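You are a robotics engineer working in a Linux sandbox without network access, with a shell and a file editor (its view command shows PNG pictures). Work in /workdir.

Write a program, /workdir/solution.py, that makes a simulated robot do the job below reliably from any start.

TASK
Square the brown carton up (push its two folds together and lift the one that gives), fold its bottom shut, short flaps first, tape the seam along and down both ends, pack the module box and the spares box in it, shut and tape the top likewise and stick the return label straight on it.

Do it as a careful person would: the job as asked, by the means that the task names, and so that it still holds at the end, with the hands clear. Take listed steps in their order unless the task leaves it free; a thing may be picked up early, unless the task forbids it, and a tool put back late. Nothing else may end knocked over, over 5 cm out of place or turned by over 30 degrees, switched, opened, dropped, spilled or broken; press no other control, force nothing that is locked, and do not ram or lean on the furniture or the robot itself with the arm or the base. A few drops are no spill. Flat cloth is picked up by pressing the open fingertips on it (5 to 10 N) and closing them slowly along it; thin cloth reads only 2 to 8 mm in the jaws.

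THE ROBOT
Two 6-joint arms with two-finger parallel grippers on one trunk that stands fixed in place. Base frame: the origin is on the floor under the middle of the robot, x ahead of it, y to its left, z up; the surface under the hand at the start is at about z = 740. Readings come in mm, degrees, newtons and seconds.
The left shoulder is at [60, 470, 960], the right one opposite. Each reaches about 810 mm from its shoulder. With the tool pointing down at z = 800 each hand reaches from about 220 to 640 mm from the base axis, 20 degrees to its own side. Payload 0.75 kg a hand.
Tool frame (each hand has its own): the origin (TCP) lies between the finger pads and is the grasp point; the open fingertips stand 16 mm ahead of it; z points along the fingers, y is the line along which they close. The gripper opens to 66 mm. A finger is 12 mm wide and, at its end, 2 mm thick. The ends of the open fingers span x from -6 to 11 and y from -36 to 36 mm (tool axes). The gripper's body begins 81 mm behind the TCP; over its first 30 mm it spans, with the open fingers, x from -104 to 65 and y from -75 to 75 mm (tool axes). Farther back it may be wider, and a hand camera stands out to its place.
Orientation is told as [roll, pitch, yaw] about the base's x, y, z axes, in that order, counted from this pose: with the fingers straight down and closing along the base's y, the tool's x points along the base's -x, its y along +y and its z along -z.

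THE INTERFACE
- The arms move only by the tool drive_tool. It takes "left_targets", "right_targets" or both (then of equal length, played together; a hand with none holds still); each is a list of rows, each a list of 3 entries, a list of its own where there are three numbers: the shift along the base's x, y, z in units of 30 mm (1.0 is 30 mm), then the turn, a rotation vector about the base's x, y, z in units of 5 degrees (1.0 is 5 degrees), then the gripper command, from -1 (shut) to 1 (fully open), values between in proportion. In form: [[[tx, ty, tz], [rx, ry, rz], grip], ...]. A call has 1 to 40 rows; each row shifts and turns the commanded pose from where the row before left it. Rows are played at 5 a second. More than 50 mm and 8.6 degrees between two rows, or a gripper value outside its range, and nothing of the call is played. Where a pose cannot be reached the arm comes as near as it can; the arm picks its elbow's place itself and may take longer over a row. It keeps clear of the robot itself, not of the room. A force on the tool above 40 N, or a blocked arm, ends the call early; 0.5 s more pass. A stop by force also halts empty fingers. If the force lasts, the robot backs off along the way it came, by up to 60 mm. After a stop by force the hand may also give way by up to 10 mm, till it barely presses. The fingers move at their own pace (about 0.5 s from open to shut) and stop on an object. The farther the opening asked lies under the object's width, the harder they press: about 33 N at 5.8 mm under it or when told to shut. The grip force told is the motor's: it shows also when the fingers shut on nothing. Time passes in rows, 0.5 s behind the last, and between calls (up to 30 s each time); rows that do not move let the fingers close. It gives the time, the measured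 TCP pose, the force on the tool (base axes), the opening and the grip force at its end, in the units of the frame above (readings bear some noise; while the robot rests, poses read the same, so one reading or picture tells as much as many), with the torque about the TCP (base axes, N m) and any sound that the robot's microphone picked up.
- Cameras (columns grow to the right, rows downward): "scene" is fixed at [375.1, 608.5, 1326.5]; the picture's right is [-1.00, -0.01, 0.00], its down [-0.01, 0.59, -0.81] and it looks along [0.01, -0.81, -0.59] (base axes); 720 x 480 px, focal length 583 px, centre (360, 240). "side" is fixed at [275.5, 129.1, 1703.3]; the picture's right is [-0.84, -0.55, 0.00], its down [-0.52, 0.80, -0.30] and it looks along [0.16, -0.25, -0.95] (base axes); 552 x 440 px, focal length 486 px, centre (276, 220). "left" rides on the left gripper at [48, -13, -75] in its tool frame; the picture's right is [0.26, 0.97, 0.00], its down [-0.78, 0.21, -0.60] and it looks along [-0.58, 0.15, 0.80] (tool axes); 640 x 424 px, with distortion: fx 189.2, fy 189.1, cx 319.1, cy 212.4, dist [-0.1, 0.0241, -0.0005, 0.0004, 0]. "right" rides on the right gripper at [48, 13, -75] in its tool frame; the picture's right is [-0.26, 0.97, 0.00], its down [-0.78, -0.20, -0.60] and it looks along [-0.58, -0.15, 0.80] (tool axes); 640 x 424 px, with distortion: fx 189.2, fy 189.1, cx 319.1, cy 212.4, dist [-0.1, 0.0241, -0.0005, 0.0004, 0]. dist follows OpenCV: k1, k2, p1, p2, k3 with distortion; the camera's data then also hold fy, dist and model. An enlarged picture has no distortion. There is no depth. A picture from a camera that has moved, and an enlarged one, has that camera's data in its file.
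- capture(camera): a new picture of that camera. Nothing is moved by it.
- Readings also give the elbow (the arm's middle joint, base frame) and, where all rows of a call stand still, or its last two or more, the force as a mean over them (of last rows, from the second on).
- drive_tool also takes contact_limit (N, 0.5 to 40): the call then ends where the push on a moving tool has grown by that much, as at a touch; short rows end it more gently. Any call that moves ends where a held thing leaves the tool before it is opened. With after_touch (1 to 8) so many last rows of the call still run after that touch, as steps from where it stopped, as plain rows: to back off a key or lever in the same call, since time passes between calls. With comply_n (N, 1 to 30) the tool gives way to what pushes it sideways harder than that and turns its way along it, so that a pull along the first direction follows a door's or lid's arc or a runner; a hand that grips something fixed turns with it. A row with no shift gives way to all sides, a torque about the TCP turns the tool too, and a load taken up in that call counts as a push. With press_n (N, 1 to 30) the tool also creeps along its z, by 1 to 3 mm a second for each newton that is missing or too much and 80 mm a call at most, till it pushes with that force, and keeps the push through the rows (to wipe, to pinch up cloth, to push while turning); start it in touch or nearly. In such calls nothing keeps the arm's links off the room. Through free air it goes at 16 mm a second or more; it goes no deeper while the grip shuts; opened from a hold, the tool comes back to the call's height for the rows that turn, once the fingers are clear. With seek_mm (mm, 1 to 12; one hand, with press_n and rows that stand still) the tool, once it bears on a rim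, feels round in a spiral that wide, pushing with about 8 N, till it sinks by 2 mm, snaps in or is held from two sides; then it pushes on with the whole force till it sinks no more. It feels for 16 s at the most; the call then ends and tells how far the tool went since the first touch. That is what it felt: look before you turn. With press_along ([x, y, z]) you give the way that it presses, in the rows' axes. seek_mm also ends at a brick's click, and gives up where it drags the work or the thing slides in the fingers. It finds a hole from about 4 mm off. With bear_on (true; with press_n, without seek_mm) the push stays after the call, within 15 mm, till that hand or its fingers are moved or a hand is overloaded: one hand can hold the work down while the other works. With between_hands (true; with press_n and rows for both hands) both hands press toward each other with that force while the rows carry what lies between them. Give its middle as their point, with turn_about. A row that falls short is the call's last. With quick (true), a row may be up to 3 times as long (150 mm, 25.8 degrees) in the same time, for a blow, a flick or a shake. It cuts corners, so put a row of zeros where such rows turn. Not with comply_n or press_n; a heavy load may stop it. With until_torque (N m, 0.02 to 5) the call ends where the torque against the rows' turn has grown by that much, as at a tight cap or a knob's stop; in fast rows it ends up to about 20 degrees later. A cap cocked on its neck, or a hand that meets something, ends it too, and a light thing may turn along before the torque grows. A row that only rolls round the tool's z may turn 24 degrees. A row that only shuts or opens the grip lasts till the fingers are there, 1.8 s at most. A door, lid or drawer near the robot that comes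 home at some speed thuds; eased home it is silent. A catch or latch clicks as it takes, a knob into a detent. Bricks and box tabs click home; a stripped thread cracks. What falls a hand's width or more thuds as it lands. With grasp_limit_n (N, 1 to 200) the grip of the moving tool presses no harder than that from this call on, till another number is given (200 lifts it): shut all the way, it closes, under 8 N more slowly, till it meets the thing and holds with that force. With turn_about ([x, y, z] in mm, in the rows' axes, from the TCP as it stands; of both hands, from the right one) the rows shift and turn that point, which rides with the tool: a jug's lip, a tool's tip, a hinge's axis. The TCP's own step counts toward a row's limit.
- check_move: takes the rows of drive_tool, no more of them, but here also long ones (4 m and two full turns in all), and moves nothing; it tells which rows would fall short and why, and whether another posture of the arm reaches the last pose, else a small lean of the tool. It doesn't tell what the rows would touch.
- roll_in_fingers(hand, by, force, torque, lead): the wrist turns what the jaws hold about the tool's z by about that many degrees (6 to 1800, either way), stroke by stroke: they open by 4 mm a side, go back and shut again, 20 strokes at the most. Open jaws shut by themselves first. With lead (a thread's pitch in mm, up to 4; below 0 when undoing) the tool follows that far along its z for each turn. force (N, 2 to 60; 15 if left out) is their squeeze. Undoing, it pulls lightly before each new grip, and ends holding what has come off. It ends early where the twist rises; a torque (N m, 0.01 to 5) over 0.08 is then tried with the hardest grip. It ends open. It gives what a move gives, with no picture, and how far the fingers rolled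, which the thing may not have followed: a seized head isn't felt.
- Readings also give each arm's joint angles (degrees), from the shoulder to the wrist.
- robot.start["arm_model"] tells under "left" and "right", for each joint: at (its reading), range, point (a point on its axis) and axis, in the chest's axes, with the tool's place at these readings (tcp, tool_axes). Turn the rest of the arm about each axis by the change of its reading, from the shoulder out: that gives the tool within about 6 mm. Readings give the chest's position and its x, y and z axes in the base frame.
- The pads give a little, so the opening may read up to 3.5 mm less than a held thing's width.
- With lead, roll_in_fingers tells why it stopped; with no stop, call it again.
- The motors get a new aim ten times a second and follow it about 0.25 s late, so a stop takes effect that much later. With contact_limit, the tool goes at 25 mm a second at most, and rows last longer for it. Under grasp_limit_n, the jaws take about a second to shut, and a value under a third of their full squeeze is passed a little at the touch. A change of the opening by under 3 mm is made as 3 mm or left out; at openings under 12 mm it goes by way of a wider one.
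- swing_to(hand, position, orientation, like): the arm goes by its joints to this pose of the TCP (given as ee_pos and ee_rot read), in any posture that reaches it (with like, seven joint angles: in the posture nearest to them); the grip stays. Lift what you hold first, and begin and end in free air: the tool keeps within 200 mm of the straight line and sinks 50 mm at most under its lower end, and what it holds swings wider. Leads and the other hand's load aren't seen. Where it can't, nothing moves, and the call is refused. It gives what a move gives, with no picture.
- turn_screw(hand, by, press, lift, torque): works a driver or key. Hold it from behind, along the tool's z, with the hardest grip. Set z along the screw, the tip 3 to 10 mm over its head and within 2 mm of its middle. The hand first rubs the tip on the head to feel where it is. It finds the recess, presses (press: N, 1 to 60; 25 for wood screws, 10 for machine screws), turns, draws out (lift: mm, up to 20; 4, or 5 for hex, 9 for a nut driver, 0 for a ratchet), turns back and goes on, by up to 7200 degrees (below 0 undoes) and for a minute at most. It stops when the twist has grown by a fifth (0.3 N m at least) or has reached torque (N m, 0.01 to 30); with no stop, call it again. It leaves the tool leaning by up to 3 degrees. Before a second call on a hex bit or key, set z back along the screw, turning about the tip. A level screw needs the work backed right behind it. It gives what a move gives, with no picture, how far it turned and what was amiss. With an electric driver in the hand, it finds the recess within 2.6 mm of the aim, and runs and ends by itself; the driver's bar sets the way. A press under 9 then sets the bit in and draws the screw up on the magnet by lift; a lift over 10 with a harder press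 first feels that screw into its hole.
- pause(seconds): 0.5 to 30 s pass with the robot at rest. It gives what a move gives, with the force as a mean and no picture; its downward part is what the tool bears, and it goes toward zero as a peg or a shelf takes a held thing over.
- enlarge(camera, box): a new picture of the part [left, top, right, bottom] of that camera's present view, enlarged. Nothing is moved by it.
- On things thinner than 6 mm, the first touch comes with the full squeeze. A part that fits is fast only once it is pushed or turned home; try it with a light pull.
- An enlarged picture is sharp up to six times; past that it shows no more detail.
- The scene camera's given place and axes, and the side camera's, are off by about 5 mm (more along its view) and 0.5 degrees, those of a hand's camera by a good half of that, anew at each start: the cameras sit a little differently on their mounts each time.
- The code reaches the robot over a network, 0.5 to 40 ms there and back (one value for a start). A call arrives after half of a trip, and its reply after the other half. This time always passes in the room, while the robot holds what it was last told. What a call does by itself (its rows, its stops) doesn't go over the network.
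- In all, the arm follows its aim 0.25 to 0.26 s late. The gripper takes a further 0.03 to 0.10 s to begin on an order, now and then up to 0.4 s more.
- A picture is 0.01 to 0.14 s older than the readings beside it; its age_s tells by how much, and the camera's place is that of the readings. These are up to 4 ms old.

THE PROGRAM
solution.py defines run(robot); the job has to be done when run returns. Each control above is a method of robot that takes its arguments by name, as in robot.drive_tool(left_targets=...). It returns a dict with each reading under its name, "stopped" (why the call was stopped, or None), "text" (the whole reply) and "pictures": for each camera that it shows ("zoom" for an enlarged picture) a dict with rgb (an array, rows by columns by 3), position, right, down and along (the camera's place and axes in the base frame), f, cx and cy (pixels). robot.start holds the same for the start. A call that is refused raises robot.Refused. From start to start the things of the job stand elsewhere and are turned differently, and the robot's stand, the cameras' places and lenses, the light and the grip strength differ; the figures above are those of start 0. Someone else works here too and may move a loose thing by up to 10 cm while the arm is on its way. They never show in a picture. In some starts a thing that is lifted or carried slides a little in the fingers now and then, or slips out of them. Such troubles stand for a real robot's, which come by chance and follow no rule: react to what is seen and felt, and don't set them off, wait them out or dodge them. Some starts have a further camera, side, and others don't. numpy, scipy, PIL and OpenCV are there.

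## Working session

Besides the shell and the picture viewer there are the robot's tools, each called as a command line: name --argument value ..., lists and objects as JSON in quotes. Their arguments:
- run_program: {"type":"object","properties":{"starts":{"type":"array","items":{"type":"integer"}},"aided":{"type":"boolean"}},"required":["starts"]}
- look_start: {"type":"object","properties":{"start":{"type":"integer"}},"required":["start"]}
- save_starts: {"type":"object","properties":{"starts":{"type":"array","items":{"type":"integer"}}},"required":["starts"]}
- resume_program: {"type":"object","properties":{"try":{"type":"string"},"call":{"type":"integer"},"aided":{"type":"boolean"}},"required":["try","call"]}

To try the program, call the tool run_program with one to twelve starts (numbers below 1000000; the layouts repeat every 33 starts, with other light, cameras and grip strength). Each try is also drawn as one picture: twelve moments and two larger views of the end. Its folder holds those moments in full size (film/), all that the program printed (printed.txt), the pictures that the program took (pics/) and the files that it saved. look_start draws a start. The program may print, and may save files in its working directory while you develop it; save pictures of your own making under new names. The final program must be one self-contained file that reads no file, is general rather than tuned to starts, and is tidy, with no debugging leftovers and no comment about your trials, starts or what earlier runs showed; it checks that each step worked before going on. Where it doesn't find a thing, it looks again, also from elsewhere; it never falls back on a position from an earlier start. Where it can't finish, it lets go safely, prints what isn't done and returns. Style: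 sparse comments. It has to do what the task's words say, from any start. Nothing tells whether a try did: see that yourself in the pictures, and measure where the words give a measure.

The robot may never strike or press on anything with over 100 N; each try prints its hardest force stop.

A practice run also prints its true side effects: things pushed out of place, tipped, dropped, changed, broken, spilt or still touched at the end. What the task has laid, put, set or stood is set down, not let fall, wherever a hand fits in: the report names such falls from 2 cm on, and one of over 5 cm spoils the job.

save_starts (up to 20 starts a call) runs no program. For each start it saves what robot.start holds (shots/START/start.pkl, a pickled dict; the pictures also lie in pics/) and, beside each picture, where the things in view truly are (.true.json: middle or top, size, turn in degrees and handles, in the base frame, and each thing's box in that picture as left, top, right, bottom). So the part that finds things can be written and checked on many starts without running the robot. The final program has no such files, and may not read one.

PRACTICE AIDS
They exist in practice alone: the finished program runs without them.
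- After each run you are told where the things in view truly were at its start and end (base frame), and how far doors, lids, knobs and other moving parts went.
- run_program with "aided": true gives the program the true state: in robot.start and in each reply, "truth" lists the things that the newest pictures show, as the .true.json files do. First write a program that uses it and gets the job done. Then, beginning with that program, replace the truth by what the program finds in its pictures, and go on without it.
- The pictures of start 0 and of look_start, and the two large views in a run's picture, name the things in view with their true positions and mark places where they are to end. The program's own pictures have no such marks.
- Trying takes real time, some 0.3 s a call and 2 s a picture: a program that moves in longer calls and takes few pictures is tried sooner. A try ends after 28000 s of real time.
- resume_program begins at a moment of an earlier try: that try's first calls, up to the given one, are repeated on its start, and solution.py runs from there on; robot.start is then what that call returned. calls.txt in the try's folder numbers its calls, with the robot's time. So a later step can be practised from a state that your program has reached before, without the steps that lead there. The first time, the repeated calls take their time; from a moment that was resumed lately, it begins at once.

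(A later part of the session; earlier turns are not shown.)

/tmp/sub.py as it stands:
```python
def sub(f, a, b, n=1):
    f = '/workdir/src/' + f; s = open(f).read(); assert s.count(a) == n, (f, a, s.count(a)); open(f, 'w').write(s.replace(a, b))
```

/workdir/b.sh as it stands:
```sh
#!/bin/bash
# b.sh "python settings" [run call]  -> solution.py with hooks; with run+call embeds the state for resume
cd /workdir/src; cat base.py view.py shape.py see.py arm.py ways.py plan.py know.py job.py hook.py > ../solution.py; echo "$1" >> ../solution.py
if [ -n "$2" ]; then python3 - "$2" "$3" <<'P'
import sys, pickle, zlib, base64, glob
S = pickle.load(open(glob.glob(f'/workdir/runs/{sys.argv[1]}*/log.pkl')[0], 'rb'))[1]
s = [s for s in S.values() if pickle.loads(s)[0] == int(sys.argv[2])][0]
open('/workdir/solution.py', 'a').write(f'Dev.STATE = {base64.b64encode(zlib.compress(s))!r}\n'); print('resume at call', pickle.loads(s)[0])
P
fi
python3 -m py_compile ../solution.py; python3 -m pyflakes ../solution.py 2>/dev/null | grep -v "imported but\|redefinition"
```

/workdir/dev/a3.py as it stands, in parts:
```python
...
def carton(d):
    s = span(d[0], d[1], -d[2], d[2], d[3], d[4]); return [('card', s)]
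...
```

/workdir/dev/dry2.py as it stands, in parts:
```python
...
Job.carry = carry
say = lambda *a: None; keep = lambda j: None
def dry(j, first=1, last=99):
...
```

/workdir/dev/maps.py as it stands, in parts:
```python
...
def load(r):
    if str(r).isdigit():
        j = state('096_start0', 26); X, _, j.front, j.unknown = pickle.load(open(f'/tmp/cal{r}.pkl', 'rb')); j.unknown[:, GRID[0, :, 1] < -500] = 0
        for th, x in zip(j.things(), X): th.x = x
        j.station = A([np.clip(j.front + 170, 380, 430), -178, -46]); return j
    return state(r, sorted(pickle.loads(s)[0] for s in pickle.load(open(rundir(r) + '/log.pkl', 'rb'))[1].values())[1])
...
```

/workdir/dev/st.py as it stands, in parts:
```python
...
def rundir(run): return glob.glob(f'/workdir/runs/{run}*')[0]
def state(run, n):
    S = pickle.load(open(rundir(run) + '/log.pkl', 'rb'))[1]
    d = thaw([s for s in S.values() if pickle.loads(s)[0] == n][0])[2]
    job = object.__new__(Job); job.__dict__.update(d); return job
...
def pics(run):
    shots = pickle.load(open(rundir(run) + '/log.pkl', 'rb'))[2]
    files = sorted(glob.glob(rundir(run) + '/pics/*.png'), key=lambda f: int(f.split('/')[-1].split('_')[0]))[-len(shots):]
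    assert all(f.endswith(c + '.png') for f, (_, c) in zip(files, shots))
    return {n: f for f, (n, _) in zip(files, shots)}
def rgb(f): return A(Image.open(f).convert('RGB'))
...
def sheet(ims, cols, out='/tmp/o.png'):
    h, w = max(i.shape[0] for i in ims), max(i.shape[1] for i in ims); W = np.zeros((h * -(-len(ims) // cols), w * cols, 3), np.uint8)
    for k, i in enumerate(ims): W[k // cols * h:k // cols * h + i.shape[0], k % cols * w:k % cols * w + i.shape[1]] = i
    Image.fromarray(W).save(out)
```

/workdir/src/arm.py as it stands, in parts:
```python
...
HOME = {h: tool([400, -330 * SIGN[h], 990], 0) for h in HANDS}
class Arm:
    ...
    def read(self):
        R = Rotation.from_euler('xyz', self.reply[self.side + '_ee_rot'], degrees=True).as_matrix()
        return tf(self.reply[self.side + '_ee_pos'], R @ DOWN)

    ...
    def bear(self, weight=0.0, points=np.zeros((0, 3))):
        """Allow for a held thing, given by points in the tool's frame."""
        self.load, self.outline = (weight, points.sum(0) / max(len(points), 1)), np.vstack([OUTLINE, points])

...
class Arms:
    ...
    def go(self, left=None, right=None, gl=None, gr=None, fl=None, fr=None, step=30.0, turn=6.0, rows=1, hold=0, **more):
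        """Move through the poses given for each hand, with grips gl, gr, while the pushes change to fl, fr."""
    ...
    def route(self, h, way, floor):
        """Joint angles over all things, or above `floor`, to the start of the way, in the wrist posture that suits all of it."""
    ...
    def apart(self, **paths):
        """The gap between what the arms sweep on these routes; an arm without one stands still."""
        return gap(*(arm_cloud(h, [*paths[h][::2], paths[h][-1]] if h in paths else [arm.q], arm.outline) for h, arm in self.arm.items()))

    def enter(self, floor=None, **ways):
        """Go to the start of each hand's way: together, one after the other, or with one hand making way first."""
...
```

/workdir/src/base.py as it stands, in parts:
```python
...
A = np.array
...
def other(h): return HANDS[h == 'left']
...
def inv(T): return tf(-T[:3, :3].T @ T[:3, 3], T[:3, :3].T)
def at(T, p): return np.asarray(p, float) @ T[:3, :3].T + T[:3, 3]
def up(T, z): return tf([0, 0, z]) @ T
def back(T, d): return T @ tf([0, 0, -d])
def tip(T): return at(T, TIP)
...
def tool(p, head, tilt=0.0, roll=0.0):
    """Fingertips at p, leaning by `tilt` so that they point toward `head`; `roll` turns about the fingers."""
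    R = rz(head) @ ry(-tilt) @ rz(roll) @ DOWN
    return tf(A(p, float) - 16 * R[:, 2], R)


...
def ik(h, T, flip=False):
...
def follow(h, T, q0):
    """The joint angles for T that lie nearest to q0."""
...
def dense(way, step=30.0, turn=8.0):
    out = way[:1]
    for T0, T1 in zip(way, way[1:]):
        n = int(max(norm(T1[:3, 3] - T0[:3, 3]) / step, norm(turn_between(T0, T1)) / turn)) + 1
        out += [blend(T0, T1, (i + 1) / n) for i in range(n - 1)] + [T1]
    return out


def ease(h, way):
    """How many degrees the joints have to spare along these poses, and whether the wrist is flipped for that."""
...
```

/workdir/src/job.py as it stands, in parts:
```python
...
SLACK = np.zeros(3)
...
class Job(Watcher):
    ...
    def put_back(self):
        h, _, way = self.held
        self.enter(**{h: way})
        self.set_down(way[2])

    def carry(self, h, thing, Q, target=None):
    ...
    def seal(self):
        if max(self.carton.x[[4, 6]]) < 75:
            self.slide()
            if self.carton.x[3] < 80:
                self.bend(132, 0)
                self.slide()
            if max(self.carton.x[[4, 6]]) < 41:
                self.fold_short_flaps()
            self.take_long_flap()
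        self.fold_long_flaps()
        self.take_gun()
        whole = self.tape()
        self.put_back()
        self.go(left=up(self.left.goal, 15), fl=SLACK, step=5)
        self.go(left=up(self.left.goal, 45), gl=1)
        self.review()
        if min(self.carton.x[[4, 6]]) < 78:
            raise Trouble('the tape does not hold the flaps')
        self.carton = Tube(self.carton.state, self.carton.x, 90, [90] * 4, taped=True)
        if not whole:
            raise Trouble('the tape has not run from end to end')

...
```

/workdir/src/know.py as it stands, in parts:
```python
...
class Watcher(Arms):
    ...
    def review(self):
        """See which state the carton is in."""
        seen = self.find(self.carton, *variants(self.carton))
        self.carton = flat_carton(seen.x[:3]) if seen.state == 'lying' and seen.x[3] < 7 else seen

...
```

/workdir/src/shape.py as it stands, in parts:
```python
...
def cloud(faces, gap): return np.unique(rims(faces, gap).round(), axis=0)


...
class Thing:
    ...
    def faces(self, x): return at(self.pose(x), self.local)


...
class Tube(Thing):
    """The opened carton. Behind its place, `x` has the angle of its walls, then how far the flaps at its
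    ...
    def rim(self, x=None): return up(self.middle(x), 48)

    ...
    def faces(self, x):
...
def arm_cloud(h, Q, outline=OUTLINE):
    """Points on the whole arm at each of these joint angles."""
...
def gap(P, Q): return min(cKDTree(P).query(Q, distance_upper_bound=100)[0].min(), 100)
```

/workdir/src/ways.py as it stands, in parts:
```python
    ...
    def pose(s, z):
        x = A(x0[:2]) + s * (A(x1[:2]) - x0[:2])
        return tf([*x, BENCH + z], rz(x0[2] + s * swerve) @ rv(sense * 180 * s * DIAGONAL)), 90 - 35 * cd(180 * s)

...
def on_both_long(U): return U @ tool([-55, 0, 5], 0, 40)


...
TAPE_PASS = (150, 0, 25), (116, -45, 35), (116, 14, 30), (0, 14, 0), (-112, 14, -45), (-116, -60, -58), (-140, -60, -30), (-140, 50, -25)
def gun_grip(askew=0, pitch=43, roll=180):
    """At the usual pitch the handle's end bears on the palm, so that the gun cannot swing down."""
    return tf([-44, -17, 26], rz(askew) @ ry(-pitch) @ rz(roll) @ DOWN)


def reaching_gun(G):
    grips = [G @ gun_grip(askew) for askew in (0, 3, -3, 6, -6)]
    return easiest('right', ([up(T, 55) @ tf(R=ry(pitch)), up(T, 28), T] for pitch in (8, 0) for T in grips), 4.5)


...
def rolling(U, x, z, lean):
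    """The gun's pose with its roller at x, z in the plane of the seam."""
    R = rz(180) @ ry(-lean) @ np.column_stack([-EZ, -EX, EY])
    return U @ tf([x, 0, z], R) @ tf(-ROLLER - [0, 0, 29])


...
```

```bash
cd /workdir; W=180 ./L 115_start20 92 135 | grep -v "review\|let_go" | head -44; W=180 ./L 115_start21 98 105
```

```text
[92] touch_:1537 r [285 -352 742] e[-3 -1 -2] 1d F[-4 0 4]
[93] touch_:1537 r [285 -352 741] e[-3 -1 -1] 1d F[-4 -1 4]
[94] touch_:1537 r [286 -352 741] e[-3 -1 0] F[-10 -5 19]
[95] touch_:1538 r [292 -344 748] e[1 -1 0] 1d F[-2 -2 0]
[96] touch_:1539 r [292 -341 748] e[1 1 0] F[-2 -1 -1]
[97] touch_:1539 r [289 -343 748] e[-2 0 0] F[0 2 1]
[98] touch_:1539 r [293 -342 749] e[2 1 1] F[-5 -1 2]
[99] touch_:1540 r [293 -332 745] e[-2 0 -3] 1d F[-4 -2 4]
[100] push_f:1549 l [415 -10 741] e[2 0 0] 1d F[14 -2 2] | r [296 -329 746] e[1 3 -1] 1d F[-4 -10 2]
[101] push_f:1551 r [298 -320 800] e[-1 1 0] F[2 -9 -6]
[102] push_f:1554 l [417 -6 741] e[5 4 0] 1d F[-1 16 6] | r [297 -319 802] e[-2 3 2] 1d F[-5 -13 -1]
[103] push_f:1554 l [417 -6 741] e[5 4 0] 1d F[7 14 3] | r [300 -319 803] e[1 2 3] 1d F[-2 -16 -1]
[104] push_f:1554 l [417 -6 741] e[5 4 0] 1d F[10 14 3] | r [298 -318 804] e[-1 4 4] 2d F[-6 -19 -1]
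[105] push_f:1554 l [418 -5 742] e[5 5 1] 1d F[1 0 1] | r [298 -317 805] e[-1 4 4] 2d F[0 0 2] stopped: stopped in row 4 (left hand): the arm was blocked (hand on something outside
[105] TROUBLE stopped in row 4 (left hand): the arm was blocked (hand on something outside); the commanded pose is square_up:1522 push_folds:1554 go:801 check:816
[114] SEE carton lying [405 -108 -109 2 0 0 0 0] m0.98 s263 err [0 -3 0 0 0 0 0 0] z740 a2 up1.00 of [223, 223, 263, 48, 13, 2]
[115] square:1517 l [320 -74 943] e[0 -1 -1] F[0 0 -7] | r [284 -267 949] e[2 3 5] 1d F[6 6 2]
[116] square:1518 l [423 14 834] e[2 0 4] 1d F[-12 8 4] | r [293 -350 826] e[-3 -2 -4] 1d F[0 -1 3]
[119] SEE carton flat [405 -108 -109] m0.97 s179 err [0 -4 0] z740 a2 up1.00
[120] square:1518 l [423 14 834] e[2 0 4] 1d F[-11 7 2] | r [294 -349 826] e[-2 -2 -4] 1d F[8 0 -4]
[120] MARK touch_folds
[121] touch_:1531 l [418 4 771] e[0 0 3] F[-10 9 4] | r [293 -343 760] e[-5 -3 -2] 1d F[-2 -1 3]
[122] touch_:1532 l [418 2 768] e[0 -2 0] F[-10 8 4] | r [298 -339 760] e[0 0 -2] 1d F[-4 -1 3]
[123] touch_:1532 l [418 3 767] e[0 -1 -1] F[9 -7 -5] | r [299 -339 763] e[0 1 1] F[6 2 -7]
[124] touch_:1532 r [296 -341 761] e[-2 -1 -1] F[0 0 4]
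[127] SEE carton flat [405 -108 -109] m0.91 s126 err [0 -3 0] z740 a2 up1.00
[128] touch_:1534 l [418 4 745] e[0 1 0] F[-10 8 5] | r [297 -341 744] e[-2 -1 -1] F[-4 -1 4]
[129] touch_:1535 l [418 3 744] e[0 0 1] F[-9 8 5]
[130] touch_:1535 l [418 3 742] e[0 0 0] F[-9 9 6]
[131] touch_:1535 l [418 3 741] e[1 0 1] F[-12 10 7]
[132] touch_:1535 l [419 3 742] e[1 0 3] F[-12 11 9]
[133] touch_:1536 l [419 2 742] e[2 0 0] F[0 -1 7]
[134] touch_:1537 r [297 -341 743] e[-1 -1 0] F[-3 -1 4]
[135] touch_:1537 r [297 -341 742] e[-2 -1 0] F[-4 -2 4]
[98] touch_:1540 r [292 -297 745] e[-1 -1 -2] F[-6 -2 4]
[99] push_f:1549 l [403 29 741] e[1 0 0] F[1 8 10] | r [292 -293 745] e[0 3 -1] 1d F[-6 -10 4]
[100] push_f:1551 r [295 -285 799] e[-1 0 0] 1d F[0 -8 -7]
[101] push_f:1554 l [407 31 741] e[4 2 1] 1d F[3 12 7] | r [295 -284 800] e[-2 1 1] 1d F[-3 -11 -4]
[102] push_f:1554 l [407 31 741] e[4 2 1] 1d F[9 12 5] | r [296 -284 801] e[-1 1 2] 1d F[-2 -16 -1]
[103] push_f:1554 l [407 31 742] e[4 2 1] 1d F[9 14 5] | r [296 -283 802] e[0 1 2] 1d F[-5 -21 -3]
[104] push_f:1554 l [407 34 741] e[4 4 0] 1d F[-6 5 3] | r [296 -282 803] e[0 2 3] 2d F[-1 0 -2] stopped: stopped in row 4 (left hand): the arm was blocked (hand on something outsi
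[104] TROUBLE stopped in row 4 (left hand): the arm was blocked (hand on something outside); the commanded pose is square_up:1522 push_folds:1554 go:801 check:816
```

```bash
cd /workdir; sed -n '/^def hand_cloud/,$p' src/shape.py; python3 - <<'E'
s = open('dev/dry2.py').read()
s = s.replace("say = lambda *a: None;", """_travel = Arms.travel
def travel(self, paths):
    g = self.apart(**paths)
    if g < 45: print('  gap', int(g), list(paths), 'now', int(self.apart()), [f.name for f in traceback.extract_stack()][-5:-2])
    _travel(self, paths)
Arms.travel = travel
say = lambda *a: None;""", 1)
open('dev/dry2.py', 'w').write(s)
E
(python3 dev/dry2.py 115_start18 115_start17 | grep -v "hop\|carry  *[lr]" > /tmp/d1.txt &); python3 dev/dry2.py 109_start4 115_start15 | grep -v "hop\|carry  *[lr]"; sleep 10; cat /tmp/d1.txt
```

```text
def hand_cloud(way, opening=0.0):
    fingers = [[x, s * (opening / 2 + 2 + 0.445 * min(d, 70)), 16 - d] for d in range(0, 90, 14) for s in (-1, 1) for x in (-4 - d / 7, 9 + d / 10)]
    return np.vstack([at(T, np.vstack([BODY, fingers])) for T in dense(way, 25, 12)])


OUTLINE = hand_cloud([np.eye(4)], 66)


def arm_cloud(h, Q, outline=OUTLINE):
    """Points on the whole arm at each of these joint angles."""
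    out = []
    for T, P, _ in (chain(h, q) for q in Q):
        links = np.vstack([np.linspace(P[0], P[2], 7), np.linspace(P[2], P[3], 7)])
        out += [at(T, outline), (links[:, None] + 40 * np.vstack([np.eye(3), -np.eye(3)])).reshape(-1, 3)]
    return np.vstack(out)


def swept(h, way, outline=OUTLINE):
    return arm_cloud(h, [q for q in (ik(h, T) for T in dense(way, 40, 15)) if q is not None], outline)


def gap(P, Q): return min(cKDTree(P).query(Q, distance_upper_bound=100)[0].min(), 100)
109_start4
  station [ 380. -170.  -46.]
  drag [ 310. -200.  -90.]
  gap 16 ['left'] now 17 ['dry', 'seal', 'take_long_flap']
  gap 33 ['right'] now 47 ['seal', 'fold_long_flaps', 'stand_by']
  gap 36 ['right'] now 73 ['dry', 'seal', 'put_back']
  gap 42 ['right', 'left'] now 100 ['carry', 'grasp', 'approach']
  gap 44 ['left', 'right'] now 100 ['carry', 'grasp', 'approach']
  gap 44 ['right', 'left'] now 100 ['carry', 'grasp', 'approach']
  gap 13 ['left'] now 17 ['dry', 'seal', 'take_long_flap']
  gap 34 ['right'] now 47 ['seal', 'fold_long_flaps', 'stand_by']
  ok 372
115_start15
  station [ 380. -146.  -46.]
  drag [310.   0. -90.]
  gap 15 ['left'] now 16 ['dry', 'seal', 'take_long_flap']
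  gap 39 ['right'] now 52 ['seal', 'fold_long_flaps', 'stand_by']
  gap 14 ['left'] now 16 ['dry', 'seal', 'take_long_flap']
  gap 40 ['right'] now 52 ['seal', 'fold_long_flaps', 'stand_by']
  ok 402
```

```bash
cd /workdir; sleep 20; cat /tmp/d1.txt; cat > dev/t18.py <<'E'
exec(open('/workdir/dev/st.py').read())
S = pickle.load(open(rundir('115_start18') + '/log.pkl', 'rb'))[1]; print(sorted(S))
job = state('115_start18', 657)
for h, arm in job.arm.items():
    print(h, arm.q.round(), tip(arm.goal).round())
h, gun, way = job.held
G = job.right.goal @ inv(gun_grip()); P = at(G, cloud(gun.local, 8))
print('gun z', P[:, 2].min(), P[P[:, 2].argmin()], 'gap to left', gap(P, arm_cloud('left', [job.left.q])), 'carton', gap(P, cloud(job.carton.faces(job.carton.x), 8)), job.carton.x)
print(P.min(0), P.max(0))
E
python3 dev/t18.py; ls runs/115_start18/pics | awk -F_ '$1>=0' | wc -l; python3 - <<'E'
exec(open('/workdir/dev/st.py').read())
P = pics('115_start18'); sheet([rgb(P[n]) for n in (655, 656, 657)], 3)
E
```

```text
115_start18
  station [ 380. -170.  -46.]
  drag [310. -80. -90.]
  gap 15 ['left'] now 16 ['dry', 'seal', 'take_long_flap']
  gap 35 ['right'] now 50 ['seal', 'fold_long_flaps', 'stand_by']
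  gap 44 ['right', 'left'] now 100 ['carry', 'grasp', 'approach']
  gap 44 ['left'] now 85 ['pack', 'park', 'find']
  gap 43 ['right', 'left'] now 100 ['carry', 'grasp', 'approach']
  gap 14 ['left'] now 16 ['dry', 'seal', 'take_long_flap']
  gap 36 ['right'] now 50 ['seal', 'fold_long_flaps', 'stand_by']
  ok 368
115_start17
  station [415. -90. -46.]
  drag [380.  60. -90.]
  gap 20 ['left'] now 20 ['dry', 'seal', 'take_long_flap']
  gap 35 ['right'] now 43 ['seal', 'fold_long_flaps', 'stand_by']
  gap 35 ['left'] now 63 ['pack', 'park', 'find']
  gap 40 ['right', 'left'] now 100 ['carry', 'grasp', 'approach']
  gap 19 ['left'] now 20 ['dry', 'seal', 'take_long_flap']
  gap 37 ['right'] now 44 ['seal', 'fold_long_flaps', 'stand_by']
  ok 385
[0, 26, 48, 83, 106, 184, 222, 256, 288, 308, 375, 437, 519, 566, 571, 626, 657, 709, 749, 773, 780, 841]
left [ 50.  46.  70.  50.  40. -72.] [384. -87. 847.]
right [ 17.  -4. 142. 126.  36. -20.] [ 420. -251.  956.]
gun z 897.3389674942736 [ 382.3 -172.1  897.3] gap to left 8.282529846813858 carton 56.35936441643527 [ 384.1 -181.   -45.5   90.    90.6   90.    90.5   90. ]
[ 345.4 -372.9  897.3] [ 471.7  -71.2 1037.6]
586
```

View /tmp/o.png

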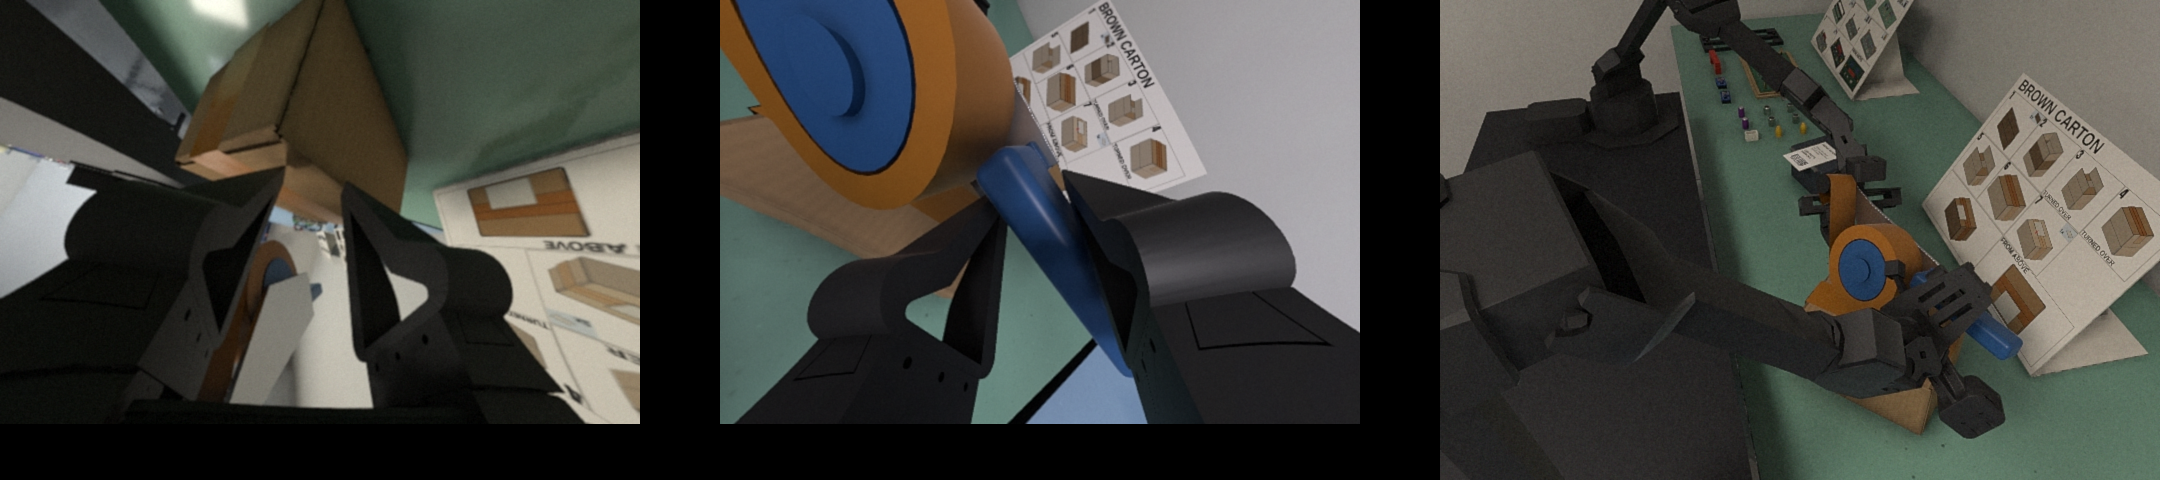

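```bash
cd /workdir; cd src; PYTHONPATH=/tmp python3 - <<'E'
from sub import sub
sub('job.py', '''        self.put_back()
        self.go(left=up(self.left.goal, 15), fl=SLACK, step=5)
        self.go(left=up(self.left.goal, 45), gl=1)
        self.review()
''', '''        self.go(left=up(self.left.goal, 15), fl=SLACK, step=5)
        self.go(left=back(up(self.left.goal, 15), 70))
        self.put_back()
        self.review()
''')
sub('job.py', '''        h, _, way = self.held
        self.enter(**{h: way})
''', '''        h, _, way = self.held
        self.enter(**{other(h): [HOME[other(h)]]})
        self.enter(**{h: way})
''')
E
cd ..; cat > dev/t18.py <<'E'
exec(open('/workdir/dev/st.py').read())
job = state('115_start18', 566); job.unknown *= 0
for st in ([380, -170, -46], [430, -170, -46], [415, -90, -46], [380, -146, -46]):
  for state_ in ('inverted', 'upright'):
    job.carton = Tube(state_, st, 90, [90] * 4); U = job.carton.rim(); out = []
    for g in ([380, -365, 6], [431, -303, 10], [440, -385, 3], [468, -350, -10], [490, -486, 22], [504, -558, 4], [548, -501, 5], [420, -478, -10]):
        if g[1] > st[1] - 175: continue
        job.gun.x = A(g, float); way = reaching_gun(job.gun.pose())
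        job.left.q = ik('left', on_both_long(U)); job.right.q = ik('right', way[0], ease('right', way)[1])
        job.right.bear(4.5, at(inv(way[2]) @ job.gun.pose(), cloud(job.gun.local, 40)))
        try:
            Q = job.route('right', [rolling(U, *p) @ gun_grip() for p in TAPE_PASS], None); a = int(job.apart(right=Q))
            q = Q[-1]
            for T in dense([rolling(U, *p) @ gun_grip() for p in (*TAPE_PASS, (0, 70, 0))]): q = follow('right', T, q)
            job.right.q = q; T = U @ tool([-70, 55, 3.5], -50, 45); T1 = back(up(T, 30), 70)
            job.left.q = ik('left', T); b = int(gap(arm_cloud('left', [ik('left', S) for S in dense([T, up(T, 15), T1])]), arm_cloud('right', [q], job.right.outline)))
            job.left.q = ik('left', T1); c = int(job.apart(left=job.route('left', [HOME['left']], None)))
            out.append((a, b, c))
        except Trouble as e: out.append('x')
    print(st, state_, out)
E
python3 dev/t18.py
```

```text
[380, -170, -46] inverted [(100, 82, 100), (100, 72, 100), (100, 72, 100), (100, 72, 100), (100, 72, 100), (100, 72, 100), (100, 72, 100)]
[380, -170, -46] upright [(100, 82, 100), (100, 72, 100), (100, 72, 100), (100, 72, 100), (100, 72, 100), (100, 72, 100), (100, 72, 100)]
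[430, -170, -46] inverted [(100, 82, 100), (100, 72, 100), (100, 72, 100), (100, 72, 100), (100, 72, 100), (100, 72, 100), (100, 72, 100)]
[430, -170, -46] upright [(100, 82, 100), (100, 72, 100), (100, 72, 100), (100, 72, 100), (100, 72, 100), (100, 72, 100), (100, 72, 100)]
[415, -90, -46] inverted [(100, 82, 100), (100, 72, 100), (100, 72, 100), (100, 72, 100), (100, 72, 100), (100, 72, 100), (100, 72, 100), (100, 72, 100)]
[415, -90, -46] upright [(100, 82, 100), (100, 72, 100), (100, 72, 100), (100, 72, 100), (100, 72, 100), (100, 72, 100), (100, 72, 100), (100, 72, 100)]
[380, -146, -46] inverted [(100, 82, 100), (100, 72, 100), (100, 72, 100), (100, 72, 100), (100, 72, 100), (100, 72, 100), (100, 72, 100)]
[380, -146, -46] upright [(100, 82, 100), (100, 72, 100), (100, 72, 100), (100, 72, 100), (100, 72, 100), (100, 72, 100), (100, 72, 100)]
```

```bash
cd /workdir; cd src; PYTHONPATH=/tmp python3 - <<'E'
from sub import sub
sub('job.py', '''        self.enter(**{other(h): [HOME[other(h)]]})
        self.enter(**{h: way})
''', '''        self.enter(**{h: way, other(h): [HOME[other(h)]]})
''')
E
cd ..; python3 dev/dry2.py 115_start18 | grep -v "hop\|carry  *[lr]"; ./b.sh "Dev.tries = 6"
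```

```text
115_start18
  station [ 380. -170.  -46.]
  drag [310. -80. -90.]
  gap 15 ['left'] now 16 ['dry', 'seal', 'take_long_flap']
  gap 35 ['right'] now 50 ['seal', 'fold_long_flaps', 'stand_by']
  gap 44 ['right', 'left'] now 100 ['carry', 'grasp', 'approach']
  gap 44 ['left'] now 85 ['pack', 'park', 'find']
  gap 43 ['right', 'left'] now 100 ['carry', 'grasp', 'approach']
  gap 14 ['left'] now 16 ['dry', 'seal', 'take_long_flap']
  gap 36 ['right'] now 50 ['seal', 'fold_long_flaps', 'stand_by']
  ok 368
```

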